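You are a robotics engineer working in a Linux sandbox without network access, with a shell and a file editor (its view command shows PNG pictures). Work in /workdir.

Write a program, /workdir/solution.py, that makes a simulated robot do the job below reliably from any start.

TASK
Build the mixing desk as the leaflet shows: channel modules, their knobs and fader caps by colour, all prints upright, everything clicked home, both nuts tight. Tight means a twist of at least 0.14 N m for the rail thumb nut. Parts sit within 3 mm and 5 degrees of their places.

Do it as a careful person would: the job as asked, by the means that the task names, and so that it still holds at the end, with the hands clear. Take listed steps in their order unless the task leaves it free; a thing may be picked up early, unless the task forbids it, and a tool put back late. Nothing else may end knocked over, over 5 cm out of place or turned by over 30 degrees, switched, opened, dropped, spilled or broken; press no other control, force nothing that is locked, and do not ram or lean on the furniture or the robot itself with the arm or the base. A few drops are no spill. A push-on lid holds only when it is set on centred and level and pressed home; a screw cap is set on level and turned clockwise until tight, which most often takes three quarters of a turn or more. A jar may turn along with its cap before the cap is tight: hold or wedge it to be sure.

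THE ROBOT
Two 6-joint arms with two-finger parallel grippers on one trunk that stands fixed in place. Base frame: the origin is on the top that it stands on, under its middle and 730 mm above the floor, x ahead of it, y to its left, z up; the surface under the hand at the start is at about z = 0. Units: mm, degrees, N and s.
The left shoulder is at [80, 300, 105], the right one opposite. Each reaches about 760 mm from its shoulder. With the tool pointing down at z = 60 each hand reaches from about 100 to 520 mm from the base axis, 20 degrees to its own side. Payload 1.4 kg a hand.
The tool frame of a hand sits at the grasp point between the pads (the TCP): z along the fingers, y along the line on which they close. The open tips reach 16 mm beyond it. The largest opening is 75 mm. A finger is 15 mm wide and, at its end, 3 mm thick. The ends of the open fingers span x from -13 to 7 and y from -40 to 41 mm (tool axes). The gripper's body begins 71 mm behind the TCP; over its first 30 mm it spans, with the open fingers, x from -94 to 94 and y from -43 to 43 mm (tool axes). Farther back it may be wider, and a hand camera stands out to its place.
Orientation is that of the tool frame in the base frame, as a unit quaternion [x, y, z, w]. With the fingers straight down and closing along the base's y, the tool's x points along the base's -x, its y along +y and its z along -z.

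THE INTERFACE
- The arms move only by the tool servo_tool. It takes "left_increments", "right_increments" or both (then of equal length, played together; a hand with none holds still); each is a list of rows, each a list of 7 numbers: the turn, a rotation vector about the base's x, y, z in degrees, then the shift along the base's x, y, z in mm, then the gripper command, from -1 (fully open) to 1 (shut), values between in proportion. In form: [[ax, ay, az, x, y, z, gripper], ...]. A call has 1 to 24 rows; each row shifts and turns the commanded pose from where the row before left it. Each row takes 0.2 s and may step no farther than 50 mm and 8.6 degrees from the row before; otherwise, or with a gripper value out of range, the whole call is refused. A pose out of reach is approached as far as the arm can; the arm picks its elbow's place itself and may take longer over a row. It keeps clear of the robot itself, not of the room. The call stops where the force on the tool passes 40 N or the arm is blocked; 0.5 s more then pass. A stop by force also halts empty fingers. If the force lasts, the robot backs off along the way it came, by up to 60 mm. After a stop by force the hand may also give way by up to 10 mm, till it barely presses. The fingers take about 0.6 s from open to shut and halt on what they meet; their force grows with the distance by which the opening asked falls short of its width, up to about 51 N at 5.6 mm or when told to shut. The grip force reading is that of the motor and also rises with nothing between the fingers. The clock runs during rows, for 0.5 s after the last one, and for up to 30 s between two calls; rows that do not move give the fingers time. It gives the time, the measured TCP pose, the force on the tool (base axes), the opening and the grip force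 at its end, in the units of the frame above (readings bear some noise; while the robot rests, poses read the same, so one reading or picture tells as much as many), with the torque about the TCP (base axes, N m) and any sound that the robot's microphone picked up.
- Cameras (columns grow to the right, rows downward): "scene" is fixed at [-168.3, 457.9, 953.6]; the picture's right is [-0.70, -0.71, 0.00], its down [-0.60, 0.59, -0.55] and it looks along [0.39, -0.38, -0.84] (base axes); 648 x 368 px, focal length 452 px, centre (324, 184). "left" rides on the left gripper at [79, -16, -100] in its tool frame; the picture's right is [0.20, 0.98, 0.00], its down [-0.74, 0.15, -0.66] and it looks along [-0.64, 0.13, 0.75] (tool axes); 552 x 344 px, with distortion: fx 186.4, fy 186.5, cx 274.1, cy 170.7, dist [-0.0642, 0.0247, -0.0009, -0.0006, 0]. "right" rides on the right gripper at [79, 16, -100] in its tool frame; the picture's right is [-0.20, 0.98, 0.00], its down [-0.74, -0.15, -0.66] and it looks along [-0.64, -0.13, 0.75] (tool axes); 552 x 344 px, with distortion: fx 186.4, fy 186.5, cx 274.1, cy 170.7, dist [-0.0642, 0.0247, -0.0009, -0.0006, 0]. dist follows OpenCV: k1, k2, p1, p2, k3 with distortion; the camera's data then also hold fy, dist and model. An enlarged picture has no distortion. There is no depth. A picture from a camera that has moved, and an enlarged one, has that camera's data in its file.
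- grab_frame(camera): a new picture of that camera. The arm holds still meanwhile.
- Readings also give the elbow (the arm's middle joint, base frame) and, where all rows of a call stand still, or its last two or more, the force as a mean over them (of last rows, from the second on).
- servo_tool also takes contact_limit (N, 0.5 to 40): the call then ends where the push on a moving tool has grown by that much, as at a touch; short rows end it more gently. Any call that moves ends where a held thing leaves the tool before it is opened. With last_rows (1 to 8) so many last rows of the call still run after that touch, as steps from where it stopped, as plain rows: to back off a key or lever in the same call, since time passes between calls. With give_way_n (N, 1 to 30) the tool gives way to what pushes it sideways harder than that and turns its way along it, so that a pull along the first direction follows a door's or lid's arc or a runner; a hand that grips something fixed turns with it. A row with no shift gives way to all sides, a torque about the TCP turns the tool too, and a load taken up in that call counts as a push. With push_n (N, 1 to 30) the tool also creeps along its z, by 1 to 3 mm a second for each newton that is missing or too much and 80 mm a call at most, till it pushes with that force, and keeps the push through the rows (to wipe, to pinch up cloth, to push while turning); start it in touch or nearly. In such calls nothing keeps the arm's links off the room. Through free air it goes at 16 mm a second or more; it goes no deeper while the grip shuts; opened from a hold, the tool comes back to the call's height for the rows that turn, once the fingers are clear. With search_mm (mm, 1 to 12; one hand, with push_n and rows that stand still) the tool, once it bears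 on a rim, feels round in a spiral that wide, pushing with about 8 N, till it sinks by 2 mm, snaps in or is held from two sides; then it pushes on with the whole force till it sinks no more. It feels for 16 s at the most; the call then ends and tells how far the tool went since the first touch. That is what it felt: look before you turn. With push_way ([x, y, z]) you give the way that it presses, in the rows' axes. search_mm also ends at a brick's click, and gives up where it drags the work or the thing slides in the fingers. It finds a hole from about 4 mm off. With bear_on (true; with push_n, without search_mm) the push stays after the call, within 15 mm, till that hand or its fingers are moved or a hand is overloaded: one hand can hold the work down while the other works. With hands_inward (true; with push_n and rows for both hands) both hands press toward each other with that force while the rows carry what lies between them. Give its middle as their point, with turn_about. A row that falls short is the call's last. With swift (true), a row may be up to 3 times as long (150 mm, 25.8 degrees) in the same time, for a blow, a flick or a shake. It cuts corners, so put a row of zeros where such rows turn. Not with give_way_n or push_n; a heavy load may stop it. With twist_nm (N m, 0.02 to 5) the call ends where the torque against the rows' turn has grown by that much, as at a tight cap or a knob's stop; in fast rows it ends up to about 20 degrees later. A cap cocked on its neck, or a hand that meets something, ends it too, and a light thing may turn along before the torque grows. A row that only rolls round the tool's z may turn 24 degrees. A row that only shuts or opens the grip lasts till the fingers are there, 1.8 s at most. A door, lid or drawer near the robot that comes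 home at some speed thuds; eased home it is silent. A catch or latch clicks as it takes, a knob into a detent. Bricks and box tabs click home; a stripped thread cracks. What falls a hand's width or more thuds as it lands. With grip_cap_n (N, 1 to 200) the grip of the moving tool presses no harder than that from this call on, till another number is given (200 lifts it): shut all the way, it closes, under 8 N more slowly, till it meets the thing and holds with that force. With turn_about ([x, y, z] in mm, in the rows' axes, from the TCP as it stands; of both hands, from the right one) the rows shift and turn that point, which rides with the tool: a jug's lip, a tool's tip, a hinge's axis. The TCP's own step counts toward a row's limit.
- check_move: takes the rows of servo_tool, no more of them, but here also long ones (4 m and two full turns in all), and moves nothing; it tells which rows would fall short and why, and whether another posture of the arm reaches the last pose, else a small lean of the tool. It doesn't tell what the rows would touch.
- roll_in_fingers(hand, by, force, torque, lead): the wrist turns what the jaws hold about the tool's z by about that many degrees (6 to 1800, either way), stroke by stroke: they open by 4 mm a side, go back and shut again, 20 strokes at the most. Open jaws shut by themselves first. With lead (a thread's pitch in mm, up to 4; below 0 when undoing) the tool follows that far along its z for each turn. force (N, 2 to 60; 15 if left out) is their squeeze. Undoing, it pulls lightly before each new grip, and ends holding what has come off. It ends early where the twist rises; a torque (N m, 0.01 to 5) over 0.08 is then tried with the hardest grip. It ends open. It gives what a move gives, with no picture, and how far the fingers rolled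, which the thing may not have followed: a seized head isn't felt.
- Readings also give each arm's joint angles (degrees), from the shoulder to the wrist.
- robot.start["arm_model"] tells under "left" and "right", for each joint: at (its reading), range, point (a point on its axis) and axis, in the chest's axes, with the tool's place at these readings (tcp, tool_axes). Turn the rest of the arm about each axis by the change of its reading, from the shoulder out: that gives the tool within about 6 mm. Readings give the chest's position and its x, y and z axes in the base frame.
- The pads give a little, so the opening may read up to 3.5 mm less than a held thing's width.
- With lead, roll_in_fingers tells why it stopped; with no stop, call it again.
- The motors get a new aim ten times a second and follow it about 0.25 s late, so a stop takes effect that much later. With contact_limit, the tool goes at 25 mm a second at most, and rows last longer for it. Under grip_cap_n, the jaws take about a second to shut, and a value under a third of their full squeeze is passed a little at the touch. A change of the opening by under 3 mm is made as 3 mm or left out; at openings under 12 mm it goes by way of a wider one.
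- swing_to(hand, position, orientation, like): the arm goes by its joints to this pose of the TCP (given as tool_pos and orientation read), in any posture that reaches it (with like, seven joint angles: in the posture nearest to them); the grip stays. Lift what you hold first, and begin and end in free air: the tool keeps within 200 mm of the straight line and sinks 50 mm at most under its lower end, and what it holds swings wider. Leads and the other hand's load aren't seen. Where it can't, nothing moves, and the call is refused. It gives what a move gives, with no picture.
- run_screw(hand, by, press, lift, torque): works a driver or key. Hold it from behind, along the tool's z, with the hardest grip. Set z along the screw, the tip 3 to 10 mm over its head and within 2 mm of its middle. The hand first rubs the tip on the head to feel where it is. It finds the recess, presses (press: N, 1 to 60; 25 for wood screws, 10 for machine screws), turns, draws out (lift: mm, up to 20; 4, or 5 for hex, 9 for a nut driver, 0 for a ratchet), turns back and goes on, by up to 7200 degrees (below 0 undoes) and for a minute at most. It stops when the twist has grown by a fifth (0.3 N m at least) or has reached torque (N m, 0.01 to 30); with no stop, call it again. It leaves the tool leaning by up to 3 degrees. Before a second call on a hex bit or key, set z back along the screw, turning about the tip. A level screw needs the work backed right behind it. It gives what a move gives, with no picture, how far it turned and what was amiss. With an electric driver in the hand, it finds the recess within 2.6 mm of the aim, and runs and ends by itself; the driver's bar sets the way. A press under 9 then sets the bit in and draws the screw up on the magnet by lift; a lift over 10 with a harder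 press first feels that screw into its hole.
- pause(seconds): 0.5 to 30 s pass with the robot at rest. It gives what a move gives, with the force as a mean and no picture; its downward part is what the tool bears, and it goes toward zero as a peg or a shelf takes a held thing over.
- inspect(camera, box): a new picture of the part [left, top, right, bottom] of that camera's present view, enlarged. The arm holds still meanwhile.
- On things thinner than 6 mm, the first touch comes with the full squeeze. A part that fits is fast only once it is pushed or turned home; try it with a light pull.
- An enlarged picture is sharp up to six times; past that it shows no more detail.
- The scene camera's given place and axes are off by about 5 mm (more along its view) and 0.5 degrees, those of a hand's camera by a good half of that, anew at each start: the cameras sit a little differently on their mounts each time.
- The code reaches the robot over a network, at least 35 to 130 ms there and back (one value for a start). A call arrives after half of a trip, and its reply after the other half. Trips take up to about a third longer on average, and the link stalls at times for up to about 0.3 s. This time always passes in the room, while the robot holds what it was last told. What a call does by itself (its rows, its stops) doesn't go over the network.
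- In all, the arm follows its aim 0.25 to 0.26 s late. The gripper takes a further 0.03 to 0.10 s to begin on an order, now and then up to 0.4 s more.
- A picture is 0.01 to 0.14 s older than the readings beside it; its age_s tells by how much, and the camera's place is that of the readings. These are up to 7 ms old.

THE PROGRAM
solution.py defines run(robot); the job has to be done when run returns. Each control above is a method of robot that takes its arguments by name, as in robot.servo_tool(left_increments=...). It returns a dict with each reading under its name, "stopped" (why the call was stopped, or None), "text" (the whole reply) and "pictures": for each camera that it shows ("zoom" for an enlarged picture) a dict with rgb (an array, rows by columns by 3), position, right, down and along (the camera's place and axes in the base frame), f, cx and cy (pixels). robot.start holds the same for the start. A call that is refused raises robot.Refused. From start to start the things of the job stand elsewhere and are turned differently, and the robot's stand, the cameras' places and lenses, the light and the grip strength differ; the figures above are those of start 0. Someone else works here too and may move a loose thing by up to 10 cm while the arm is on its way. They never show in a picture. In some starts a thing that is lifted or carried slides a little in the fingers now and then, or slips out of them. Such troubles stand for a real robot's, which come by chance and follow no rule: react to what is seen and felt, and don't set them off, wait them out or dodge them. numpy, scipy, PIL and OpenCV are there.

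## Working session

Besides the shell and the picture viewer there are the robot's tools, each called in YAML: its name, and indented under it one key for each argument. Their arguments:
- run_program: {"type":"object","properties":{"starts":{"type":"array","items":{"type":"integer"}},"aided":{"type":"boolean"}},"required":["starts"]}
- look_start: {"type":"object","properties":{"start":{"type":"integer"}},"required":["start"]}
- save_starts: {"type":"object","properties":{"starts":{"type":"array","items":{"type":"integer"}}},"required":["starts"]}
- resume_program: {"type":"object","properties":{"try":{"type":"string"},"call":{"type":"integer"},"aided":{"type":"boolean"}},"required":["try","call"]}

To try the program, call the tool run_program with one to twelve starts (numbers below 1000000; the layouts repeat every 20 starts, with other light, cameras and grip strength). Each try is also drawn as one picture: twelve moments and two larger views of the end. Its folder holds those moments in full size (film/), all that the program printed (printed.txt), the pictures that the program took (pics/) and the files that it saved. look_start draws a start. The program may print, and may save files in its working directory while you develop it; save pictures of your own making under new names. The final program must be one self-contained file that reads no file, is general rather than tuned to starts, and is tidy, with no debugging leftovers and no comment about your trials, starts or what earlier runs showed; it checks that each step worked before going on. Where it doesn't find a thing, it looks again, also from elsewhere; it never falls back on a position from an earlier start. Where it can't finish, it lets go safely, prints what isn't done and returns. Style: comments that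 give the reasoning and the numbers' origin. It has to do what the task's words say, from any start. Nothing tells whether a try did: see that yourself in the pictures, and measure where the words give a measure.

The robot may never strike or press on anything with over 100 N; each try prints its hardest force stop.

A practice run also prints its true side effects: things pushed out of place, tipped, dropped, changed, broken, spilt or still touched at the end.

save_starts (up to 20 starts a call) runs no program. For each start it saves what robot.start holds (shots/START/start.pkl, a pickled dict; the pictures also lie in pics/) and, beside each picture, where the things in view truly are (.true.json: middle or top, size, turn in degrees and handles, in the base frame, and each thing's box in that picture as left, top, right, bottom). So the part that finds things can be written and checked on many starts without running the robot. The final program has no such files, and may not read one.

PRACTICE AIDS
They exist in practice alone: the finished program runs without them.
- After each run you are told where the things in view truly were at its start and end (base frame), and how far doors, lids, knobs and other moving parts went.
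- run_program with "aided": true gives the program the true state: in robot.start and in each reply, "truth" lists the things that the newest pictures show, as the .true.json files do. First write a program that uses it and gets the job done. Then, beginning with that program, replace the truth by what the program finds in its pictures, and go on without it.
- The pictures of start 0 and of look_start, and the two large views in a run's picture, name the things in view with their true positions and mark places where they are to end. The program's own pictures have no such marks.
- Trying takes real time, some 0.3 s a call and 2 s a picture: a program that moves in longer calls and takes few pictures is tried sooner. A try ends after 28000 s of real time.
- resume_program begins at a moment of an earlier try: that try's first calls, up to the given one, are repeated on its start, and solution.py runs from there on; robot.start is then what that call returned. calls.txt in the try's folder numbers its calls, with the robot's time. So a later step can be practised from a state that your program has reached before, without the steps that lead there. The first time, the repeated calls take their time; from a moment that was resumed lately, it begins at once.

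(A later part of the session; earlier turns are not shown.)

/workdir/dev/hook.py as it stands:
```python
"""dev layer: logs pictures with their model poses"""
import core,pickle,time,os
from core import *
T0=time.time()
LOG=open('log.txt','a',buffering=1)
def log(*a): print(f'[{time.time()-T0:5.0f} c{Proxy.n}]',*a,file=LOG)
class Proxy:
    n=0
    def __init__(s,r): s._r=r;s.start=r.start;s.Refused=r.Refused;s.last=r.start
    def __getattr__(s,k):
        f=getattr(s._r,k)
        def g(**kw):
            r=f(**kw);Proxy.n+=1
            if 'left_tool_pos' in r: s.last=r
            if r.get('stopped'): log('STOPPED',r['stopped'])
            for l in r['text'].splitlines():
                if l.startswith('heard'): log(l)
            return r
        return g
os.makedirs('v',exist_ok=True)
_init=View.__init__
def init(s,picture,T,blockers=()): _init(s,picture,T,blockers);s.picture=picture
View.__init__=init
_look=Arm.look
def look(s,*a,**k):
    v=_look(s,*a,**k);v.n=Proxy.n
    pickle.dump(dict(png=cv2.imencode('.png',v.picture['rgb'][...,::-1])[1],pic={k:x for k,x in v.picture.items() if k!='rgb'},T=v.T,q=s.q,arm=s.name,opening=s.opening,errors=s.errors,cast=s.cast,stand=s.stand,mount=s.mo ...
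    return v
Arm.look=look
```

```bash
cd /workdir; cat src/40_arm.py
```

```text
# --------------------------------------------------------------------------
# The arms
# --------------------------------------------------------------------------

# Axes, links and ranges as in robot.start["arm_model"]. The joints are waist,
# shoulder, elbow, wrist pitch, wrist side tilt and roll.
AXES = (Z, Y, Y, Y, X, Z)
LINKS = (at(20, 0, 0), at(0, 0, 264), at(-60, 0, 245), at(0, 0, 74), HERE, at(44, 0, 166.3))
LOWEST, HIGHEST = np.array([[-148, -88, 16, -88, -88, -118], [148, 118, 175, 88, 88, 118]])
SHOULDER = np.eye(6)[1]
# Drawn in, with the fingers down and as high as the wrist then allows.
TUCKED = np.array([0.0, 0, 92, 85, 0, 0])
WIDEST, TIP = 75.0, 16.0
UPPER_ARM = Shape([box((-50, 50), (-50, 50), (-300, 50))], pitch=400)
# What the readings miss, as standard deviations: the joints' zeros, their sag
# under the hand's weight, the pose of the arm's foot and the camera's mount.
ERRORS = np.array([0.1, 2, 2, 3, 3, 3] + [0.3] * 6 + [1, 1, 4, 30, 30, 12] + [0.5] * 3 + [2.5] * 3)
# What even the calibrated readings miss: backlash and the links' bending.
PLAY = leeway(0.12, 0.5)


def chain(q):
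    """The frames of shoulder, elbow, wrist, knuckle (twice) and tool, from the arm's foot."""
    links = (turn(axis, q[..., i]) @ LINKS[i] for i, axis in enumerate(AXES))
    return list(itertools.accumulate(links, np.matmul))


def solve(T):
    """The joint angles for tool poses given from the arm's foot; nan where there are none."""
    knuckle = apply(T, -place(LINKS[5]))
    waist = np.arctan2(knuckle[..., 1], knuckle[..., 0])
    M = turn(Z, -np.degrees(waist)) @ T
    pitch = np.arctan2(M[..., 0, 2], M[..., 2, 2]) % (2 * np.pi)
    out, up = norm(knuckle[..., :2]) - 20 - 74 * np.sin(pitch), knuckle[..., 2] - 74 * np.cos(pitch)
    upper, fore = 264, np.hypot(245, 60)
    with np.errstate(invalid="ignore"):
        bend = np.arccos((out ** 2 + up ** 2 - upper ** 2 - fore ** 2) / (2 * upper * fore))
    shoulder = np.arctan2(out, up) - np.arctan2(fore * np.sin(bend), upper + fore * np.cos(bend))
    elbow = bend + np.arctan2(60, 245)
    side, roll = np.arcsin(np.clip(-M[..., 1, 2], -1, 1)), np.arctan2(M[..., 1, 0], M[..., 1, 1])
    return np.degrees(np.stack([waist, shoulder, elbow, pitch - shoulder - elbow, side, roll], -1))


def spare_range(q):
    """Degrees to the nearest end of a joint's range; negative out of reach."""
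    return np.nan_to_num(np.minimum(q - LOWEST, HIGHEST - q).min(-1), nan=-99)


def loads(q):
    """The lever of the hand's weight about each joint, as a share of a long one."""
    frames = chain(q)
    mass = apply(frames[5], (-29, 0, -96))
    levers = [dot(np.cross(Z, mass - place(F)), F[..., :3, :3] @ axis)
              for F, axis in zip([HERE] + frames, AXES)]
    return np.stack(levers, -1) / (1, 400, 300, 150, 70, 15)


@functools.cache
def hand_shape(opening):
    """Fingers, body and drive in the tool frame."""
    # z, back edge, inner and outer face of a finger, from its tip to its root.
    levels = ((TIP, -4.9, 0, 2.5), (-9.6, -26.4, 0.6, 7.5), (-38, -51, 2.2, 19.6),
              (-49.3, -74, 2.9, 24.4), (-62, -96, 2, 27))
    rings = [[rectangle((back, 7), sorted(side * (opening / 2 + t) for t in faces), z)
              for side in (-1, 1)] for z, back, *faces in levels]
    solids = [Solid(root, tip) for tips, roots in zip(rings, rings[1:])
              for tip, root in zip(tips, roots)]
    solids += [box((-97, 9), (-44, 44), (-88, -62)), drum((31, 31), (-166, -88), (-44, 0), 8)]
    return Shape(solids, pitch=50)


def balls(points, radius):
    return np.c_[points, np.full(len(points), radius)]


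@functools.cache
def hand_balls(opening, sign):
    """The hand as rows of x, y, z and radius, densest at the fingertips."""
    solids = hand_shape(opening).solids
    camera = np.array([87, -18 * sign, -110])
    return np.vstack([balls(s.skin(4), 0) for s in solids[:2]]
                     + [balls(s.skin(12), 2) for s in solids[2:4]]
                     + [balls(s.skin(20), 7) for s in solids[4:]]
                     + [balls(np.linspace((-20, 0, -130), camera, 6), 14), balls([camera], 24)])


def camera_pose(picture):
    axes = np.c_[picture["right"], picture["down"], picture["along"]]
    return at(picture["position"]) @ nudge(np.r_[rotvec(axes), 0, 0, 0])


class Arm:
    """One arm: its readings, its calibration against the desk and its moves.

    Joint angles are always readings or commands; poses are always true ones.
    """

    def __init__(self, robot, name):
        self.robot, self.name, self.sign = robot, name, 1 if name == "left" else -1
        self.foot = self.stand = at(60, 300 * self.sign, 105)
        self.errors, self.doubt, self.sightings = np.zeros(24), np.diag(ERRORS), []
        self.note(robot.start)
        self.aim, self.span, self.load = self.q, WIDEST, np.zeros((0, 4))
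        self.lens, self.cast = robot.start["pictures"][name], np.ones(3)
        self.mount = inv(self.foot @ chain(self.q)[5]) @ camera_pose(self.lens)

    def note(self, reply):
        def reading(what):
            return np.array(reply[f"{self.name}_{what}"], float)

        j, mirror = reading("joint angles"), -self.sign
        q = np.array([mirror * j[0], j[1], j[3], j[4], mirror * (j[5] - 90), mirror * j[6]])
        # The tool's place is given more finely than the angles are.
        T = chain(q)[5]
        finer = solve(at(reading("tool_pos") - place(self.foot @ T)) @ T)
        self.q = finer if abs(finer - q).max() < 0.5 else q
        self.opening = float(reading("opening"))
        self.force = reading("mean force" if f"{self.name}_mean force" in reply else "ft_force")
        self.heard = [line for line in reply["text"].splitlines() if line.startswith("heard")]

    # Where the arm truly is

    def base(self, errors):
        return nudge(errors[12:18], place(self.stand)) @ self.stand

    def frames(self, q, errors=None):
        e = self.errors if errors is None else errors
        base = self.base(e)
        return [base @ F for F in chain(q + e[:6] + e[6:12] * loads(q))]

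    def camera(self, q, errors=None):
        e = self.errors if errors is None else errors
        return self.frames(q, e)[5] @ self.mount @ nudge(e[18:])

    def joints(self, T):
        q = solve(inv(self.base(self.errors)) @ T) - self.errors[:6]
        return q - self.errors[6:12] * loads(q)

    @property
    def tool(self):
        return self.frames(self.q)[5]

    def misses(self, q, seen, errors):
        """The steps by which desks seen from the camera lie off the true one, and their
        slopes against the errors."""
        def steps(e):
            desk = self.camera(q, e) @ seen
            return np.concatenate([rotvec(desk), place(desk)], -1)

        now = steps(errors)
        return now, np.stack([steps(errors + 0.01 * e) - now for e in np.eye(24)], -1) * 100

    def spread(self):
        """How far the desk may seem to lie off its place in a picture taken now."""
        J = self.misses(self.q, inv(self.camera(self.q)), self.errors)[1] @ self.doubt
        return np.linalg.cholesky(J @ J.T + 4 * PLAY ** 2)

    def learn(self, view, desk):
        """Add a fit of the desk and estimate the errors anew from all fits so far."""
        scatter = inv(desk.information + 1e-4 * np.eye(6)) + PLAY ** 2
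        self.sightings.append((self.q, inv(view.T) @ desk.T, inv(np.linalg.cholesky(scatter))))
        q, seen, whiten = (np.array(column) for column in zip(*self.sightings))
        trust = np.ones(len(q))
        for _ in range(3):
            miss, slope = self.misses(q, seen, self.errors)
            J = (whiten @ slope * trust[:, None, None]).reshape(-1, 24) * ERRORS
            miss = dot(whiten, miss[:, None])
            doubt = inv(J.T @ J + np.eye(24))
            change = -doubt @ (J.T @ (miss * trust[:, None]).ravel() + self.errors / ERRORS)
            self.errors = self.errors + ERRORS * change
            # A fit that disagrees with the rest by over four deviations counts less.
            left = miss + (whiten @ slope) @ (ERRORS * change)
            trust = 1 / np.sqrt(1 + dot(left, left) / 16)
        self.doubt = ERRORS[:, None] * np.linalg.cholesky(doubt)

    # Pictures

    def look(self, blockers, point=None, radius=0.0):
        """The whole view, or as large a one as shows a ball about the point."""
        T = self.camera(self.q)
        frames = self.frames(self.q)
        blockers = [*blockers, (UPPER_ARM, frames[1]),
                    (hand_shape(round(self.opening + 1)), frames[5])]
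        view = View(self.lens, T)
        half = view.size / 2
        zoom = 1 if point is None else half[1] * norm(point - view.eye) / view.focal[1] / radius
        if zoom < 1.1:
            picture = self.robot.grab_frame(camera=self.name)["pictures"][self.name]
        else:
            half = half / min(zoom, 6)
            middle = np.clip(view.project(point), half, view.size - half)
            window = np.r_[middle - half, middle + half].tolist()
            picture = self.robot.inspect(camera=self.name, box=window)["pictures"]["zoom"]
        view = View(picture, T, blockers)
        view.rgb /= self.cast
        return view

    # Moves

    def clearance(self, room, q, hand):
        """The least gap between the room and the forearm or the balls that ride on the tool."""
        frames = self.frames(q)
        elbow, wrist, knuckle = (place(F) for F in frames[1:4])
        links = np.concatenate([np.linspace(elbow, wrist, 7, axis=-2),
                                np.linspace(wrist, knuckle, 3, axis=-2)], -2)
        points = np.concatenate([apply(frames[5], hand[:, :3]), links], -2)
        return room.gaps(points, np.r_[hand[:, 3], np.full(10, 42)]).min(-1)

    def play(self, path, rest=1, **options):
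        """Command a list of joint angles row by row, then so many rows of rest."""
        path = np.vstack([self.aim, *path, *[path[-1]] * rest])
        T = chain(path)[5]
        rows = np.c_[rotvec(T[1:] @ inv(T[:-1])), np.diff(place(T), axis=0),
                     np.full(len(T) - 1, 1 - 2 * self.span / WIDEST)].round(4)
        for first in range(0, len(rows), 24):
            reply = self.robot.servo_tool(
                **{f"{self.name}_increments": rows[first:first + 24].tolist()}, **options)
            self.note(reply)
            if reply["stopped"]:
                self.aim = self.q
                raise Setback(f"the {self.name} arm was stopped: {reply['stopped']}")
        self.aim = path[-1]

    def glide(self, T, pace=10, gain=1.0, **options):
        """Move the tool straight to a pose nearby, by so many mm a row.

        The command moves by what is left to go, so that repeated calls take up
        the few mm by which the joints' friction holds the tool back.
        """
        now = self.tool
        step = gain * step_of(T @ inv(now), place(now))
        count = int(1 + max(norm(step[:3]) / 6, norm(step[3:]) / pace))
        line = [nudge(step * k / count, place(now)) @ now for k in range(count + 1)]
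        q = self.joints(np.array(line))
        path = self.aim + q[1:] - q[0]
        if spare_range(path).min() < -1.5:
            raise Setback(f"the {self.name} arm cannot reach")
        self.play(path, **options)

    def settle(self, T, tolerance):
        for _ in range(4):
            if norm(place(self.tool) - place(T)) > tolerance:
                self.glide(T, gain=0.9)

    def grip(self, span):
        self.span = float(np.clip(span, 0, WIDEST))
        self.play([self.aim])

    def follow(self, corners):
        """Go through joint angles in free air, at 175 mm a second."""
        self.play(stepped([self.aim, *corners], 35, 7.5)[1:])
        # At rest the joints stand about where they are commanded. Leaning towards
        # their readings mends what is not known of the command after a stop.
        self.aim = (self.aim + self.q) / 2

    def travel(self, room, goal):
        """Go to the joint angles, raising the shoulder as far as it takes to stay clear."""
        hand = np.vstack([hand_balls(round(max(self.opening, self.span)), self.sign), self.load])
        ends = np.array([self.aim, goal])
        tucked = np.c_[ends[:, 0], np.tile(TUCKED[1:], (2, 1))]
        routes = [ends - np.outer(lifts, SHOULDER) for lifts in
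                  sorted(itertools.product((0, 5, 12, 22), repeat=2), key=sum)]
        routes += [np.insert(routes[k], 1, via - 20 * SHOULDER, 0)
                   for k in (4, -1) for via in (tucked.mean(0), tucked)]
        tight = self.clearance(room, ends, hand)
        best = (-np.inf, None)
        for route in routes:
            path = stepped([ends[0], *route, goal], 10, 4)
            tips = place(chain(path)[5])
            # 24 mm allow for corners cut at speed; near its ends a way may be as tight as they are.
            need = np.minimum(24, (tight - 3 + 0.25 * norm(tips[:, None] - tips[[0, -1]])).min(1))
            spare = (self.clearance(room, path, hand) - need).min()
            if spare_range(path).min() >= min(spare_range(ends).min(), 0) and spare > best[0]:
                best = (spare, route)
            if best[0] >= 0:
                break
        if best[0] < -12:
            raise Setback(f"the {self.name} arm finds no clear way")
        self.follow([*best[1], goal])


def stepped(corners, shift, angle):
    """A path through joint angles with steps of the tool of at most so many mm and degrees."""
    path = [corners[0]]
    for a, b in zip(corners, corners[1:]):
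        T = chain(np.linspace(a, b, 13))[5]
        steps = 12 * max(norm(np.diff(place(T), axis=0)).max() / shift,
                         norm(rotvec(T[1:] @ inv(T[:-1]))).max() / angle)
        path += list(np.linspace(a, b, int(np.ceil(steps - 1e-6)) + 1)[1:])
    return np.array(path + [corners[-1]] * (len(path) == 1))
```

```bash
cd /workdir; cat src/50_bench.py src/55_blobs.py; cat core.py hook.py load.py solution.py
```

```text
# --------------------------------------------------------------------------
# The work place: finding the desk, calibrating against it, choosing views
# --------------------------------------------------------------------------

DESK, FURNITURE = desk_shape(), board_shape()
# The desk's dark grey top shows each camera's colour cast.
DESK_TOP, DESK_GREY = 10.0 * np.mgrid[-9:10, -13:14, :1].reshape(3, -1).T, (62, 64, 70)
# The leaflet on its easel, and the wall behind the board.
BACKDROP = Shape([Solid(rectangle((165.5, 344), (-184, 237), BOARD),
                        rectangle((307, 344), (-184, 237), 229)),
                  box((344, 400), (-900, 900), (TABLE, 700))], pitch=2000)
# From an arm's foot: its plate and waist, and what it takes up when it is parked.
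PEDESTAL = Shape([box((-36, 42), (-104, 104), (-115, -97)), drum((52, 52), (-115, 45), sides=12)],
                 pitch=400)
PARKED = Shape([box((-60, 340), (-60, 60), (-115, 380))], pitch=800)
PARKING = 70
# From the base frame: the mast between the arms.
MAST = Shape([drum((58, 58), (-10, 40), sides=12), drum((46, 46), (40, 90), sides=12),
              drum((32, 32), (90, 700), sides=12)], pitch=800)


def spot_desk(view, top):
    """A rough pose of the desk, whose top lies at about that height.

    The picture is laid flat and matched with the light marks on the desk. An
    uncalibrated camera is off by some degrees, so its lean is searched too.
    """
    cell, half = 2.5, 180
    bright = np.clip(view.rgb.max(-1), 0, 255).astype(np.uint8)
    marks = np.clip(bright - cv2.medianBlur(bright, 21).astype(np.float32), 0, 60)
    grid = cell * np.moveaxis(np.mgrid[-half:half, -half:half, :1][..., 0], 0, -1)
    ahead = view.eye + 200 * view.T[:3, 2]
    patterns = {}
    for yaw in range(-20, 21, 4):
        pattern = np.zeros((104, 124), np.float32)
        for mark in (m for m in DESK.marks if m.light >= 0):
            ring = apply(turn(Z, yaw), mark.outline)[:, 1::-1] / cell + (62, 52)
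            cv2.fillPoly(pattern, [np.rint(16 * ring).astype(np.int32)], 0.6 + 0.4 * mark.light,
                         shift=4)
        patterns[yaw] = cv2.GaussianBlur(pattern, (0, 0), 1.2)
    # Some grain keeps blank stretches from matching by chance.
    grain = np.random.default_rng(0).uniform(0, 8, grid.shape[:2]).astype(np.float32)
    guesses = []
    for pitch, roll, rise in itertools.product((-3.5, 0, 3.5), (-3.5, 0, 3.5), (-14, 0, 14)):
        plane = nudge(np.array([pitch, roll, 0, 0, 0, rise]), view.eye) @ at(ahead[:2], top)
        pixels = view.project(apply(plane, grid)).astype(np.float32)
        flat = cv2.GaussianBlur(cv2.remap(marks, pixels, None, cv2.INTER_LINEAR), (0, 0), 0.8)
        for yaw, pattern in patterns.items():
            _, match, _, (column, row) = cv2.minMaxLoc(
                cv2.matchTemplate(flat + grain, pattern, cv2.TM_CCOEFF_NORMED))
            guesses.append((match, plane @ at(grid[row + 52, column + 62]) @ turn(Z, yaw)))
    guesses.sort(key=lambda guess: -guess[0])
    fits = [fit([(DESK, T)], view, leeway(2, 6)) for _, T in guesses[:3]]
    return fit([(DESK, max(fits, key=merit).T)], view, leeway(1.5, 4), np.zeros(3))


def merit(found):
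    """Edges met speak for a fit, edges missed against it."""
    return (found.score - 0.35) * found.length


def good_desk(found):
    return found.score > 0.5 and found.length > 700


def lookouts():
    """Joint angles that hold the hand, pointing more or less down, above all parts."""
    low, high = np.array([[-115, -25, 35, 45, -35, -112], [115, 55, 130, 85, 35, 112]])
    q = np.random.default_rng(0).uniform(low, high, (60000, 6))
    T = chain(q)[5]
    return q[(abs(T[:, 2, 3] - 95) < 55) & (T[:, 2, 2] < -0.72) & (norm(T[:, :2, 3]) > 130)][:6000]


class Bench:
    """The two arms and all that is known to stand around them."""

    def __init__(self, robot, parts):
        self.arms = [Arm(robot, "left"), Arm(robot, "right")]
        self.parts, self.lookouts = parts, lookouts()
        self.chance = np.random.default_rng(1)
        self.fixtures, self.floor = [], None

    def in_reach(self, points):
        """Which places of the table a hand can get at."""
        feet = np.array([place(arm.stand)[:2] for arm in self.arms])
        near = norm(points[..., None, :2] - feet).min(-1) < 640
        return near & (points[..., 0] > feet[:, 0].mean() - 80) & (points[..., 0] < 315)

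    def other(self, arm):
        return self.arms[arm is self.arms[0]]

    def furnish(self):
        feet = [arm.base(arm.errors) for arm in self.arms]
        mast = at((place(feet[0]) - place(feet[1])) / 2) @ feet[1]
        mast[:3, :3] = self.arms[0].stand[:3, :3]
        self.fixtures = [(DESK, HERE), (FURNITURE, HERE), (BACKDROP, HERE),
                         (MAST, mast @ at(-60, 0, -105)), *((PEDESTAL, F) for F in feet)]
        self.floor = Room(self.fixtures)

    def placed(self, but=None):
        return [(p.shape, p.T) for p in self.parts if p.T is not None and p is not but]

    def things(self, but=None):
        return self.fixtures + self.placed(but)

    def room(self, arm, but=None):
        """What an arm has to keep clear of while the other is parked."""
        other = self.other(arm)
        parked = other.base(other.errors) @ turn(Z, PARKING * other.sign)
        return Room([*self.placed(but), (PARKED, parked)], self.floor)

    def parking(self, arm):
        return np.r_[PARKING * arm.sign, TUCKED[1:]]

    def park(self, arm):
        if abs(arm.q - self.parking(arm)).max() > 3:
            arm.travel(self.room(arm), self.parking(arm))

    def go(self, arm, goal, but=None):
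        self.park(self.other(arm))
        arm.travel(self.room(arm, but), goal)

    def viewpoint(self, arm, point, wish, distance, but=None):
        """The cheapest lookout that shows a point from about that far, and its cost.

        wish gives a further cost for joint angles and the places of the camera.
        """
        q = self.lookouts
        C = arm.camera(q)
        local = apply(inv(C), point)
        slope = abs(local[:, :2] / np.maximum(local[:, 2:], 1) - (0, -0.1)) / (1.0, 0.6)
        steep = angle_between(place(C) - point, Z)
        cost = (slope.max(1) ** 2 + (steep / 35) ** 2 + ((norm(local) - distance) / 70) ** 2
                + abs(q - arm.q).max(1) / 150 + wish(q, place(C)) + 99 * (slope.max(1) > 1))
        best = np.argsort(cost)[:300]
        room, hand = self.room(arm, but), hand_balls(round(arm.span), arm.sign)
        above = np.r_[point[:2], max(point[2], room.height_at(point)) + 3]
        hidden = hand_shape(round(arm.span)).hides(
            apply(arm.mount, local[best]), place(arm.mount), 10)
        fine = ~hidden & room.shows(above, place(C[best]))
        fine &= arm.clearance(room, q[best], hand) > 30
        return (cost[best][fine][0], q[best][fine][0]) if fine.any() else (np.inf, None)

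    def find_desk(self):
        """Swing the drawn-in arms about until one sees the desk; from then on all is placed
        from it. Nothing is known yet of what stands where, so the hands go up first."""
        for arm in self.arms:
            arm.follow([arm.aim - 8 * SHOULDER, np.r_[arm.aim[0], TUCKED[1:]]])
        for waist, arm in itertools.product((-35, 0, -60, 30), self.arms):
            arm.follow([np.r_[waist * arm.sign, TUCKED[1:]]])
            desk = spot_desk(arm.look([]), -TABLE)
            arm.follow([self.parking(arm)])
            if good_desk(desk):
                yaw = rotvec(desk.T)[2]
                for each in self.arms:
                    each.stand = inv(at(place(desk.T)[:2], -TABLE) @ turn(Z, yaw)) @ each.foot
                return self.furnish()
        raise Setback("the desk is not to be seen")

    def calibrate(self, arm):
        """Look at the desk in postures that differ as much as they can."""
        def novelty(q, eyes):
            apart = [norm((q - known) / (40, 25, 25, 25, 20, 60)) for known, *_ in arm.sightings]
            return -1.5 * np.min(apart, 0) if apart else self.chance.uniform(0, 1, len(q))

        greys = []
        for _ in range(16):
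            _, q = self.viewpoint(arm, np.zeros(3), novelty, 260)
            if q is None:
                break
            self.go(arm, q)
            view = arm.look(self.placed(), np.zeros(3), 150)
            desk = (fit([(DESK, HERE)], view, arm.spread(), np.zeros(3)) if arm.sightings
                    else spot_desk(view, 0))
            if arm.sightings and not good_desk(desk):
                desk = spot_desk(view, 0)
            if good_desk(desk):
                # Once more from close by, so that the first guess does not pull on it.
                arm.learn(view, fit([(DESK, desk.T)], view, leeway(1, 3), np.zeros(3), False))
                greys.append(np.median(view.paint(apply(desk.T, DESK_TOP)), 0))
            if len(arm.sightings) >= 8:
                tint = np.median(unit(np.array(greys) / DESK_GREY), 0)
                arm.cast = tint / tint.mean()
                return self.furnish()
        raise Setback(f"the {arm.name} arm could not be calibrated")


# --------------------------------------------------------------------------
# Searching for parts
# --------------------------------------------------------------------------

# Range of hue (degrees) and least saturation of each paint. The table's wood
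# has a hue of about 35 and a saturation of up to 0.5.
TONES = {"red": (-20, 13, 0.45), "orange": (13, 32, 0.62), "yellow": (39, 66, 0.53),
         "green": (95, 170, 0.3), "blue": (200, 245, 0.36)}

# middle: a point at the height of the board that lines up with it; way: its long axis.
Blob = namedtuple("Blob", "tone middle way radius")


def tones(rgb):
    """For each paint, which pixels of a picture have it."""
    hue, saturation, value = cv2.split(cv2.cvtColor(rgb, cv2.COLOR_RGB2HSV))
    return {name: ((hue - low) % 360 < high - low) & (saturation > least) & (value > 35)
            for name, (low, high, least) in TONES.items()}


def at_height(eye, rays, z):
    return eye + rays * ((z - eye[2]) / np.minimum(rays[..., 2:], -1e-3))


def blobs(view, wanted, thorough):
    """Patches of paint, then clusters of edges, that no known thing explains.

    wanted tells which points of the table are of interest. A thorough search
    also looks at what lies on top of known things.
    """
    rows, columns = np.indices(view.size[::-1])
    ground = at_height(view.eye, view.rays(np.c_[columns.ravel(), rows.ravel()]), BOARD)
    ground = ground.reshape(view.rgb.shape)
    kit = [(shape, T) for shape, T in view.blockers
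           if shape is FURNITURE or thorough and shape.marks]
    solids = [(s, T) for shape, T in view.blockers if all(shape is not k for k, _ in kit)
              for s in shape.solids]
    free = wanted(ground) & ~cv2.dilate(view.covered(solids), disc(3)).view(bool)
    lines = np.zeros(free.shape, np.uint8)
    for shape, T in kit:
        edges = view.edges(shape, T)
        for pixel, across, length in zip(edges.pixel, edges.across, norm(edges.gain) * edges.length):
            half = across[::-1] * (1, -1) * length / 2
            cv2.line(lines, *np.rint([pixel - half, pixel + half]).astype(int), 1, 7)
    masks = {tone: mask & free for tone, mask in tones(view.rgb).items()}
    change = np.stack([cv2.Sobel(view.rgb, -1, k, 1 - k) / 8 for k in (0, 1)], -1)
    strength = norm(change).max(-1) / (cv2.blur(view.rgb.mean(-1), (7, 7)) + 20)
    masks[None] = (strength > 1.2 * CLEAR_EDGE) & free & (lines == 0)
    found = []
    for tone, mask in masks.items():
        mask = cv2.morphologyEx(mask.view(np.uint8), cv2.MORPH_CLOSE, disc(2 if tone else 4))
        count, labels = cv2.connectedComponents(cv2.morphologyEx(mask, cv2.MORPH_OPEN, disc(1)))
        for label in range(1, count):
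            points = ground[labels == label][:, :2].astype(np.float32)
            middle, sides, angle = cv2.minAreaRect(points)
            if len(points) >= 15 and min(sides) > 5 and max(sides) > 9:
                found.append(Blob(tone, np.r_[middle, BOARD], angle + 90 * (sides[1] > sides[0]),
                                  np.hypot(*sides) / 2))
    return found
import sys;sys.path.insert(0,'/workdir/dev')
from hook import *
_learn=Arm.learn
def learn(s,v,d):
    _learn(s,v,d);log(s.name,v.n,'desk',round(d.score,2),round(d.length),step_of(d.T,np.zeros(3)),'q',s.q.round())
Arm.learn=learn
def run(robot):
    b=Bench(Proxy(robot),[])
    b.find_desk();log('stand',place(b.arms[0].stand))
    for a in b.arms:
        b.calibrate(a);log(a.errors,'\n',norm(a.doubt))
        for p in ([-180,0],[-150,300*a.sign],[60,280*a.sign],[-150,200*a.sign]):
            p=np.r_[p,BOARD];c,q=b.viewpoint(a,p,lambda q,e:0,260)
            if q is not None: b.go(a,q);v=a.look(b.things());log('wide',v.n,c)
    pickle.dump([(a.errors,a.stand,a.sightings) for a in b.arms],open('cal.pkl','wb'))
    print('ok',round(time.time()-T0),round(time.process_time()))cat: core.py: No such file or directory
cat: hook.py: No such file or directory
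cat: load.py: No such file or directory
```

```bash
cd /workdir; ls dev tools runs; cat dev/core.py dev/hook.py dev/load.py; cat tools/tab.py tools/mont.py; python3 tools/tab.py | head -50
```

```text
dev:
__pycache__
cal0.pkl
cal0.py
cal1.pkl
cal1.py
cal2.py
cal3.py
cal4.py
core.py
hand.py
hook.py
k0.py
k1.py
k2.py
load.py
m1.py
m2.py
m3.py
m4.py
m5.py
m6.py
m7.py
m8.py
mos.py
tri.py

runs:
002_start0
003_start11
004_start11
005_start11
005_start31
006_start11
007_start11
008_start11
009_start11
010_start11
011_start11
012_start1
012_start11
012_start24
013_start11
014_start11
015_start14
015_start3
015_start7
015_start9

tools:
__pycache__
kinfit.py
mont.py
rect.py
tab.py
import glob,pickle,time,sys,json,os
for f in sorted(glob.glob('/workdir/src/*.py')): exec(compile(open(f).read(),f,'exec'))
np.set_printoptions(suppress=True,linewidth=200,precision=2)
cv2.setNumThreads(1)
def draw(view,items,scale=1,im=None,col=(0,255,0)):
    if im is None: im=cv2.resize(np.clip(view.rgb[...,::-1],0,255).astype(np.uint8),None,fx=scale,fy=scale,interpolation=cv2.INTER_CUBIC)
    for shape,T in items:
        e=view.edges(shape,T)
        for p,w in zip(e.pixel,e.weight):
            u=(p+.5)*scale-.5;cv2.circle(im,(int(u[0]*16),int(u[1]*16)),12,col if w>.5 else (255,0,255),-1,cv2.LINE_AA,4)
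    return im
def crop(im,view,shape,T,scale,pad=15,size=None):
    uv=view.project(apply(T,shape.corners))*scale;a=np.maximum(uv.min(0)-pad,0).astype(int);b=np.minimum(uv.max(0)+pad,im.shape[1::-1]).astype(int)
    return im[a[1]:b[1],a[0]:b[0]]
def label(im,t):
    im=np.ascontiguousarray(im);cv2.putText(im,t,(3,12),0,.42,(0,0,0),3);cv2.putText(im,t,(3,12),0,.42,(255,255,255),1);return im
def sheet(ims,cols,out='/workdir/view/a.png',cell=None):
    ims=[i for i in ims if i.size]
    if cell: ims=[cv2.resize(i,None,fx=min(cell[0]/i.shape[1],cell[1]/i.shape[0]),fy=min(cell[0]/i.shape[1],cell[1]/i.shape[0]),interpolation=cv2.INTER_AREA) for i in ims]
    h=max(i.shape[0] for i in ims);w=max(i.shape[1] for i in ims);M=np.zeros(((len(ims)+cols-1)//cols*h,cols*w,3),np.uint8)
    for k,i in enumerate(ims): r,c=divmod(k,cols);M[r*h:r*h+i.shape[0],c*w:c*w+i.shape[1]]=i
    cv2.imwrite(out,M)
def truth(s):
    out={}
    for f in glob.glob(f'/workdir/shots/{s%20}/pics/*.true.json'):
        for t in json.load(open(f))['things']: out[(t['name'],tuple(t['centre']))]=t
    return list(out.values())
def desk_true(s):
    b=[t for t in truth(s) if t['name']=='blue channel module'][0]['centre'];return at(b[0]-51,b[1]-261,48)
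def pfit(build,P,keys,sets,spread,iters=4,reach=(4,3,2,2),quiet=False):
    """sets: list of [view, T]; fits params and poses"""
    from scipy.spatial import cKDTree
    P=dict(P)
    for it in range(iters):
        S=build(P);dS=[build({**P,k:P[k]+1e-3}) for k in keys];H=np.eye(len(keys))*.05;g=np.zeros(len(keys));sc=[]
        for st in sets:
            v=st[0];f=fit([(S,st[1])],v,spread,rough=it==0);sc.append(f.score)
            e=v.edges(S,f.T)
            if len(e.pixel)<3: continue
            o,c=nearest_edges(v,e,reach[min(it,len(reach)-1)]);loc=apply(inv(f.T),e.points)
            idx=cKDTree(S.points+S.soft[:,None]*S.out).query(loc)[1]
            B=np.stack([dot(((d.points+d.soft[:,None]*d.out-S.points-S.soft[:,None]*S.out)[idx]*1e3)@f.T[:3,:3].T,e.gain) if len(d.points)==len(S.points) else 0*o for d in dS],1)
            A=slopes(e,apply(f.T,S.centre))@spread;r=o;W=e.weight*c/(1+(o/1.5)**2)
            K=np.linalg.solve((A.T*W)@A+np.eye(6)*2,(A.T*W)@np.c_[B,r]);M=np.c_[B,r];N=(M.T*W)@M-((A.T*W)@M).T@K
            H+=N[:-1,:-1];g+=N[:-1,-1];st[1]=f.T
        d=np.linalg.solve(H,g)
        for k,x in zip(keys,d):P[k]+=float(np.clip(x,-1,1))
    sd=np.sqrt(np.diag(np.linalg.inv(H)))
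    if not quiet: print(' '.join(f'{k}={P[k]:.2f}({s:.2f})' for k,s in zip(keys,sd)));print('scores',np.array(sc))
    return P
"""dev layer: logs pictures with their model poses"""
import core,pickle,time,os
from core import *
T0=time.time()
LOG=open('log.txt','a',buffering=1)
def log(*a): print(f'[{time.time()-T0:5.0f} c{Proxy.n}]',*a,file=LOG)
class Proxy:
    n=0
    def __init__(s,r): s._r=r;s.start=r.start;s.Refused=r.Refused;s.last=r.start
    def __getattr__(s,k):
        f=getattr(s._r,k)
        def g(**kw):
            r=f(**kw);Proxy.n+=1
            if 'left_tool_pos' in r: s.last=r
            if r.get('stopped'): log('STOPPED',r['stopped'])
            for l in r['text'].splitlines():
                if l.startswith('heard'): log(l)
            return r
        return g
os.makedirs('v',exist_ok=True)
_init=View.__init__
def init(s,picture,T,blockers=()): _init(s,picture,T,blockers);s.picture=picture
View.__init__=init
_look=Arm.look
def look(s,*a,**k):
    v=_look(s,*a,**k);v.n=Proxy.n
    pickle.dump(dict(png=cv2.imencode('.png',v.picture['rgb'][...,::-1])[1],pic={k:x for k,x in v.picture.items() if k!='rgb'},T=v.T,q=s.q,arm=s.name,opening=s.opening,errors=s.errors,cast=s.cast,stand=s.stand,mount=s.mount,frames=s.frames(s.q)),open(f'v/{v.n:04d}.pkl','wb'))
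    return v
Arm.look=look
from core import *
def numbers(run): return sorted(int(os.path.basename(f)[:4]) for f in glob.glob(f'/workdir/runs/{run}/v/*.pkl'))
def load(run,n,blockers=()):
    d=pickle.load(open(f'/workdir/runs/{run}/v/{n:04d}.pkl','rb'))
    if 'png' in d: im=cv2.imdecode(d['png'],1)
    else: im=cv2.imread([x for x in sorted(glob.glob(f'/workdir/runs/{run}/pics/*.png')) if '/000_' not in x][numbers(run).index(n)])
    p=dict(d['pic'],rgb=im[...,::-1]);v=View(p,d['T'],[*blockers,(UPPER_ARM,d['frames'][1]),(hand_shape(round(d['opening']+1)),d['frames'][5])]);v.rgb/=d.get('cast',1);v.d=d;v.n=n;v.picture=p;return v
def bench(run,parts=()):
    s=int(run.split('start')[1])
    class Rb: start=pickle.load(open(f'/workdir/shots/{s%20}/start.pkl','rb'))
    b=Bench(Rb,list(parts))
    for n in numbers(run):
        d=pickle.load(open(f'/workdir/runs/{run}/v/{n:04d}.pkl','rb'));a=b.arms[d['arm']=='right'];a.errors,a.stand,a.mount=d['errors'],d['stand'],d['mount'];a.cast=d.get('cast',np.ones(3))
    b.furnish();return b
def show_blobs(v,B,sc=1):
    im=draw(v,[],sc)
    for bl in B:
        u=v.project(bl.middle)*sc;r=bl.radius*v.focal[0]/((bl.middle-v.eye)@v.T[:3,2])*sc
        cv2.circle(im,u.astype(int),int(r),{'red':(0,0,255),'green':(0,255,0),'blue':(255,0,0),'yellow':(0,255,255),'orange':(0,128,255),None:(255,0,255)}[bl.tone],1)
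    return im
import json,collections,pickle
D=collections.defaultdict(list)
for s in range(20):
    seen={}
    for c in ('scene','left','right'):
        for t in json.load(open(f'shots/{s}/pics/000_{c}.true.json'))['things']:
            seen[(t['name'],tuple(t['centre']))]=t
    for (n,c),t in seen.items(): D[n].append((s,t))
    d=pickle.load(open(f'shots/{s}/start.pkl','rb'))
    print(s,len(seen),d['left_tool_pos'],d['left_orientation'],d['right_tool_pos'],d['right_orientation'])
for n,l in sorted(D.items()):
    print(n,l[0][1]['size'],set(k for s,t in l for k in t))
    print('  '+'; '.join(f"{s}:{t['centre'][0]:.0f},{t['centre'][1]:.0f},{t['centre'][2]:.0f} y{t['yaw']:.0f}"+(f" T{t['tilt']}" if t['tilt'] else '') for s,t in l))
import sys,cv2,numpy as np
def mont(files,cols,out,scale=1.0):
    ims=[cv2.imread(f) for f in files]
    h=max(i.shape[0] for i in ims); w=max(i.shape[1] for i in ims)
    rows=(len(ims)+cols-1)//cols
    M=np.zeros((rows*h,cols*w,3),np.uint8)
    for k,(i,f) in enumerate(zip(ims,files)):
        r,c=divmod(k,cols); M[r*h:r*h+i.shape[0],c*w:c*w+i.shape[1]]=i
        cv2.putText(M,f[-34:],(c*w+3,r*h+12),0,0.4,(255,0,255),1)
    if scale!=1: M=cv2.resize(M,None,fx=scale,fy=scale,interpolation=cv2.INTER_AREA if scale<1 else cv2.INTER_CUBIC)
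    cv2.imwrite(out,M)
if __name__=='__main__':
    mont(sys.argv[4:],int(sys.argv[1]),sys.argv[3],float(sys.argv[2]))
0 16 [399.3, 297.7, 115.4] [-0.001, 1.0, -0.001, 0.003] [398.1, -298.2, 130.9] [0.001, 1.0, 0.002, 0.001]
1 16 [396.7, 297.7, 132.3] [-0.001, 1.0, -0.002, -0.003] [398.4, -297.9, 130.9] [0.001, 1.0, 0.002, 0.001]
2 16 [398.0, 298.0, 135.9] [-0.001, 1.0, -0.001, -0.001] [396.9, -297.7, 131.5] [0.005, 1.0, 0.001, -0.002]
3 16 [397.8, 297.6, 131.9] [-0.001, 1.0, -0.002, -0.001] [398.8, -298.2, 130.9] [0.0, 1.0, 0.001, 0.002]
4 16 [396.8, 297.5, 133.6] [-0.001, 1.0, -0.002, -0.002] [397.1, -298.0, 131.5] [0.001, 1.0, 0.002, -0.002]
5 16 [398.7, 297.6, 125.5] [-0.001, 1.0, -0.002, 0.002] [398.8, -298.0, 131.0] [0.002, 1.0, 0.002, 0.002]
6 16 [399.9, 297.6, 116.3] [-0.001, 1.0, -0.002, 0.003] [398.0, -298.1, 131.0] [0.001, 1.0, 0.002, 0.0]
7 16 [398.0, 297.4, 131.4] [-0.001, 1.0, -0.002, 0.0] [398.4, -298.1, 131.0] [0.005, 1.0, 0.001, 0.001]
8 16 [398.6, 297.3, 128.6] [-0.001, 1.0, -0.002, 0.002] [398.7, -298.2, 130.8] [0.001, 1.0, 0.001, 0.002]
9 16 [399.5, 297.6, 119.9] [-0.001, 1.0, -0.002, 0.003] [397.9, -297.9, 130.8] [0.001, 1.0, 0.002, -0.001]
10 16 [399.3, 297.6, 114.8] [-0.001, 1.0, -0.002, 0.003] [179.7, -531.9, 131.2] [0.002, 1.0, -0.004, -0.002]
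11 16 [398.3, 298.0, 129.1] [-0.001, 1.0, -0.001, 0.001] [397.1, -297.9, 129.6] [0.002, 1.0, 0.002, -0.005]
12 16 [399.0, 297.7, 123.5] [-0.001, 1.0, -0.002, 0.002] [397.9, -297.9, 130.8] [0.0, 1.0, 0.002, 0.0]
13 16 [398.9, 297.7, 120.2] [-0.001, 1.0, -0.002, 0.002] [397.2, -297.7, 131.2] [0.002, 1.0, 0.001, -0.002]
14 16 [398.7, 297.7, 121.4] [0.0, 1.0, -0.002, 0.002] [157.8, -539.0, 130.7] [0.0, 1.0, -0.003, -0.003]
15 16 [398.9, 298.1, 123.1] [-0.001, 1.0, -0.002, 0.002] [399.0, -297.7, 130.7] [0.001, 1.0, 0.002, 0.002]
16 16 [398.7, 297.6, 128.5] [-0.001, 1.0, -0.002, 0.002] [399.0, -297.9, 130.8] [0.002, 1.0, 0.002, 0.002]
17 16 [398.8, 297.8, 123.5] [-0.001, 1.0, -0.002, 0.002] [399.4, -298.2, 130.8] [0.001, 1.0, 0.001, 0.003]
18 16 [398.2, 297.7, 134.0] [-0.001, 1.0, -0.002, 0.0] [398.1, -298.2, 130.8] [0.001, 1.0, 0.001, -0.001]
19 16 [397.5, 297.4, 131.8] [0.0, 1.0, -0.001, 0.0] [398.2, -298.1, 131.1] [0.001, 1.0, 0.001, 0.001]
blue channel knob [18.0, 18.0, 17.0] {'box', 'centre', 'foot_top_z', 'name', 'yaw', 'size', 'tilt'}
  0:234,-235,19 y102; 1:273,-360,19 y-90; 2:273,-360,19 y-90; 3:189,-354,9 y90 T87; 4:197,-248,9 y-170; 5:295,-260,19 y99; 6:273,-360,19 y-90; 7:215,-178,19 y-142; 8:224,-327,19 y48; 9:228,-149,19 y101; 10:273,-460,19 y-90; 11:207,-258,19 y10; 12:180,-220,19 y-1; 13:236,-257,19 y134; 14:221,-532,19 y-149; 15:282,-354,19 y-88; 17:223,-210,19 y-90; 18:238,-353,19 y-72; 19:145,-349,9 y-77 T90
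blue channel module [34.0, 142.0, 43.0] {'box', 'centre', 'foot_top_z', 'name', 'yaw', 'size', 'tilt'}
  0:429,285,34 y-90; 1:429,185,34 y-90; 2:429,185,34 y-90; 3:429,185,34 y-90; 4:429,285,34 y-90; 5:429,285,34 y-90; 6:429,185,34 y-90; 7:379,335,34 y-90; 8:429,185,34 y-90; 9:429,385,34 y-90; 10:429,85,34 y-90; 11:379,285,34 y-90; 12:379,335,34 y-90; 13:429,285,34 y-90; 14:429,-15,34 y-90; 15:429,185,34 y-90; 16:429,185,34 y-90; 17:379,335,34 y-90; 18:429,185,34 y-90; 19:379,185,34 y-90
blue fader cap [16.0, 24.0, 16.0] {'centre', 'foot_top_z', 'name', 'yaw', 'size', 'tilt'}
  0:317,365,18 y115; 1:254,230,18 y15; 3:233,289,18 y-107; 4:219,365,18 y-142; 6:256,249,18 y-27; 7:213,404,18 y34; 8:293,246,18 y-100; 9:229,415,18 y38; 10:200,135,15 y-114 T33; 12:175,404,18 y6; 13:240,316,18 y-39; 14:253,68,18 y45; 15:225,232,18 y-4; 16:293,246,18 y-100; 17:133,394,8 y153; 18:258,242,18 y-54
green channel knob [18.0, 18.0, 17.0] {'box', 'centre', 'foot_top_z', 'name', 'yaw', 'size', 'tilt'}
  0:198,-160,9 y-89 T87; 1:239,-225,19 y147; 2:233,-232,19 y2; 3:233,-263,19 y-116; 4:166,-165,9 y117 T180; 5:196,-113,9 y46; 7:142,-71,9 y-89 T90; 8:227,-210,19 y117; 10:210,-388,19 y-79; 11:165,-156,19 y11; 12:182,-82,19 y80; 14:234,-486,19 y59; 15:273,-266,19 y-90; 17:210,-136,19 y8; 18:225,-236,19 y-67; 19:126,-245,9 y44
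green channel module [34.0, 142.0, 43.0] {'centre', 'foot_top_z', 'name', 'yaw', 'size', 'tilt'}
  0:429,407,34 y-90; 1:429,307,34 y-90; 2:429,307,34 y-90; 3:406,335,26 y90 T94; 4:429,407,34 y-90; 5:429,407,34 y-90; 6:429,307,34 y-90; 7:379,457,34 y-90; 8:421,331,27 y67 T90; 9:407,544,25 y90 T83; 10:416,225,32 y-66 T2; 11:379,407,34 y-90; 12:379,457,34 y-90; 13:429,407,34 y-90; 14:429,107,34 y-90; 15:429,307,34 y-90; 16:429,307,34 y-90; 17:379,457,34 y-90; 18:429,307,34 y-90; 19:379,307,34 y-90
green fader cap [16.0, 24.0, 16.0] {'centre', 'foot_top_z', 'name', 'yaw', 'size', 'tilt'}
  0:275,325,18 y24; 1:198,205,14 y124 T28; 3:316,174,18 y153; 4:219,239,18 y40; 5:215,300,18 y-166; 6:319,187,18 y85; 7:265,314,18 y37; 8:220,202,18 y-130; 9:308,394,18 y-21; 10:227,56,18 y-5; 11:199,271,18 y21; 13:239,263,18 y121; 14:270,-12,18 y157; 15:277,185,18 y-152; 16:199,229,14 y-55 T29; 17:217,329,18 y131; 18:241,198,18 y178; 19:142,166,8 y30 T90
headphone level knob [24.0, 24.0, 17.0] {'box', 'centre', 'foot_top_z', 'name', 'yaw', 'size', 'tilt'}
  2:353,-263,19 y92; 16:329,-259,19 y-142
level meter module [52.0, 38.0, 33.0] {'box', 'centre', 'foot_top_z', 'name', 'yaw', 'size', 'tilt'}
  0:483,-183,29 y-90; 1:521,-320,27 y66; 2:483,-283,29 y-90; 3:483,-283,29 y-90; 4:483,-183,29 y-90; 5:483,-183,29 y-90; 6:496,-275,29 y-55; 7:477,-148,25 y173 T23; 8:483,-283,29 y-90; 9:483,-83,29 y-90; 10:471,-384,29 y52; 11:433,-183,29 y-90; 12:433,-133,29 y-90; 13:533,-196,27 y-179; 14:557,-508,27 y-5; 15:483,-283,29 y-90; 16:448,-282,25 y-135 T23; 17:433,-133,29 y-90; 18:483,-283,29 y-90; 19:433,-283,29 y-90
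module clamp rail [196.0, 18.0, 20.0] {'centre', 'foot_top_z', 'name', 'yaw', 'size', 'tilt'}
  0:138,-37,10 y-60; 1:145,-44,10 y-80; 2:139,-117,10 y104; 3:139,-91,10 y-69; 4:171,12,9 y77 T90; 5:169,7,16 y58 T6; 6:162,-61,16 y-43 T5; 7:129,89,17 y-122 T7; 8:179,-20,10 y89; 9:193,60,10 y-87; 10:152,-71,10 y-93; 11:101,62,10 y91; 12:140,55,18 y117 T8; 13:183,52,17 y59 T7; 14:174,-44,10 y87; 15:194,-40,17 y-105 T12; 16:180,-123,17 y-131 T6; 17:132,22,16 y73 T9; 18:177,30,17 y58 T6; 19:113,-58,10 y86
plug-in battery pack [70.0, 34.0, 37.0] {'box', 'centre', 'foot_top_z', 'name', 'yaw', 'size', 'tilt'}
  0:464,-342,24 y83 T28; 2:380,-340,29 y89; 5:538,-280,27 y67 T90; 6:557,-390,29 y-65; 8:477,-356,30 y-91 T6; 9:558,-136,29 y130; 11:498,-264,29 y96; 12:495,-252,29 y121; 13:542,-351,16 y-176 T33; 16:563,-466,17 y43 T90; 17:515,-272,29 y31; 18:578,-301,29 y2; 19:474,-413,26 y-58 T35
rail thumb nut [22.0, 22.0, 15.0] {'box', 'centre', 'foot_top_z', 'name', 'yaw', 'size', 'tilt'}
  0:408,-210,18 y174; 0:433,-258,18 y-13; 1:403,-275,18 y-90; 1:403,-335,18 y-90; 2:403,-275,18 y-90; 2:430,-328,18 y130; 3:403,-275,18 y-90; 3:403,-335,18 y-90; 4:403,-175,18 y-90; 4:438,-238,18 y-120; 5:416,-157,18 y-133; 5:383,-250,18 y156; 6:429,-272,18 y-176; 6:426,-361,18 y29; 7:395,-122,18 y128; 7:388,-164,18 y160; 8:403,-275,18 y-90; 8:432,-326,18 y-94; 9:403,-75,18 y-90; 9:380,-115,18 y-83; 10:400,-364,18 y-2; 10:402,-422,18 y32; 11:377,-163,18 y-122; 11:353,-235,18 y-90; 12:389,-109,18 y86; 12:407,-192,18 y155; 13:423,-161,18 y-57; 13:446,-246,18 y179; 14:431,-453,18 y-161; 14:403,-535,18 y-90; 15:384,-294,18 y-144; 15:428,-327,18 y129; 16:370,-254,18 y0; 16:411,-359,18 y-135; 17:374,-144,18 y-105; 17:343,-203,18 y41; 18:431,-278,18 y159; 18:439,-387,18 y110; 19:353,-275,18 y-90; 19:379,-312,18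 y178
red channel knob [18.0, 18.0, 17.0] {'box', 'centre', 'foot_top_z', 'name', 'yaw', 'size', 'tilt'}
  0:289,-183,19 y35; 1:228,-273,19 y116; 2:195,-301,9 y89 T90; 3:273,-313,19 y-90; 4:248,-195,19 y155; 5:266,-191,19 y-59; 6:231,-308,19 y-78; 7:161,-160,19 y45; 8:299,-307,19 y109; 9:193,-121,9 y94 T90; 10:216,-436,19 y-135; 11:223,-213,19 y-90; 12:249,-179,19 y60; 13:262,-219,19 y-86; 14:273,-513,19 y-90; 15:237,-290,19 y31; 17:179,-184,19 y78; 18:273,-313,19 y-90; 19:186,-309,19 y67
red channel module [34.0, 142.0, 43.0] {'centre', 'foot_top_z', 'name', 'yaw', 'size', 'tilt'}
  0:429,346,34 y-90; 1:429,246,34 y-90; 2:429,246,34 y-90; 3:429,246,34 y-90; 4:429,346,34 y-90; 5:429,346,34 y-90; 6:429,246,34 y-90; 7:379,396,34 y-90; 8:429,246,34 y-90; 9:429,446,34 y-90; 10:429,146,34 y-90; 11:379,346,34 y-90; 12:379,396,34 y-90; 13:429,346,34 y-90; 14:429,46,34 y-90; 15:429,246,34 y-90; 16:429,246,34 y-90; 17:379,396,34 y-90; 18:429,246,34 y-90; 19:379,246,34 y-90
red fader cap [16.0, 24.0, 16.0] {'centre', 'foot_top_z', 'name', 'yaw', 'size', 'tilt'}
  1:199,68,14 y-101 T42; 2:231,37,18 y164; 3:271,114,18 y-17; 4:193,178,8 y-108; 5:210,202,18 y55; 6:189,156,8 y7; 7:148,211,14 y-75 T37; 8:211,148,18 y-174; 9:322,308,18 y113; 10:261,17,18 y21; 11:214,218,18 y177; 12:193,209,18 y174; 13:281,229,18 y-146; 14:304,-66,18 y179; 15:224,85,18 y64; 16:224,116,18 y-49; 19:243,124,18 y-82
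stub aerial [13.0, 13.0, 91.0] {'box', 'centre', 'foot_top_z', 'name', 'yaw', 'size', 'tilt'}
  2:403,-395,59 y-90; 11:353,-295,59 y-90; 16:403,-395,59 y-90
```

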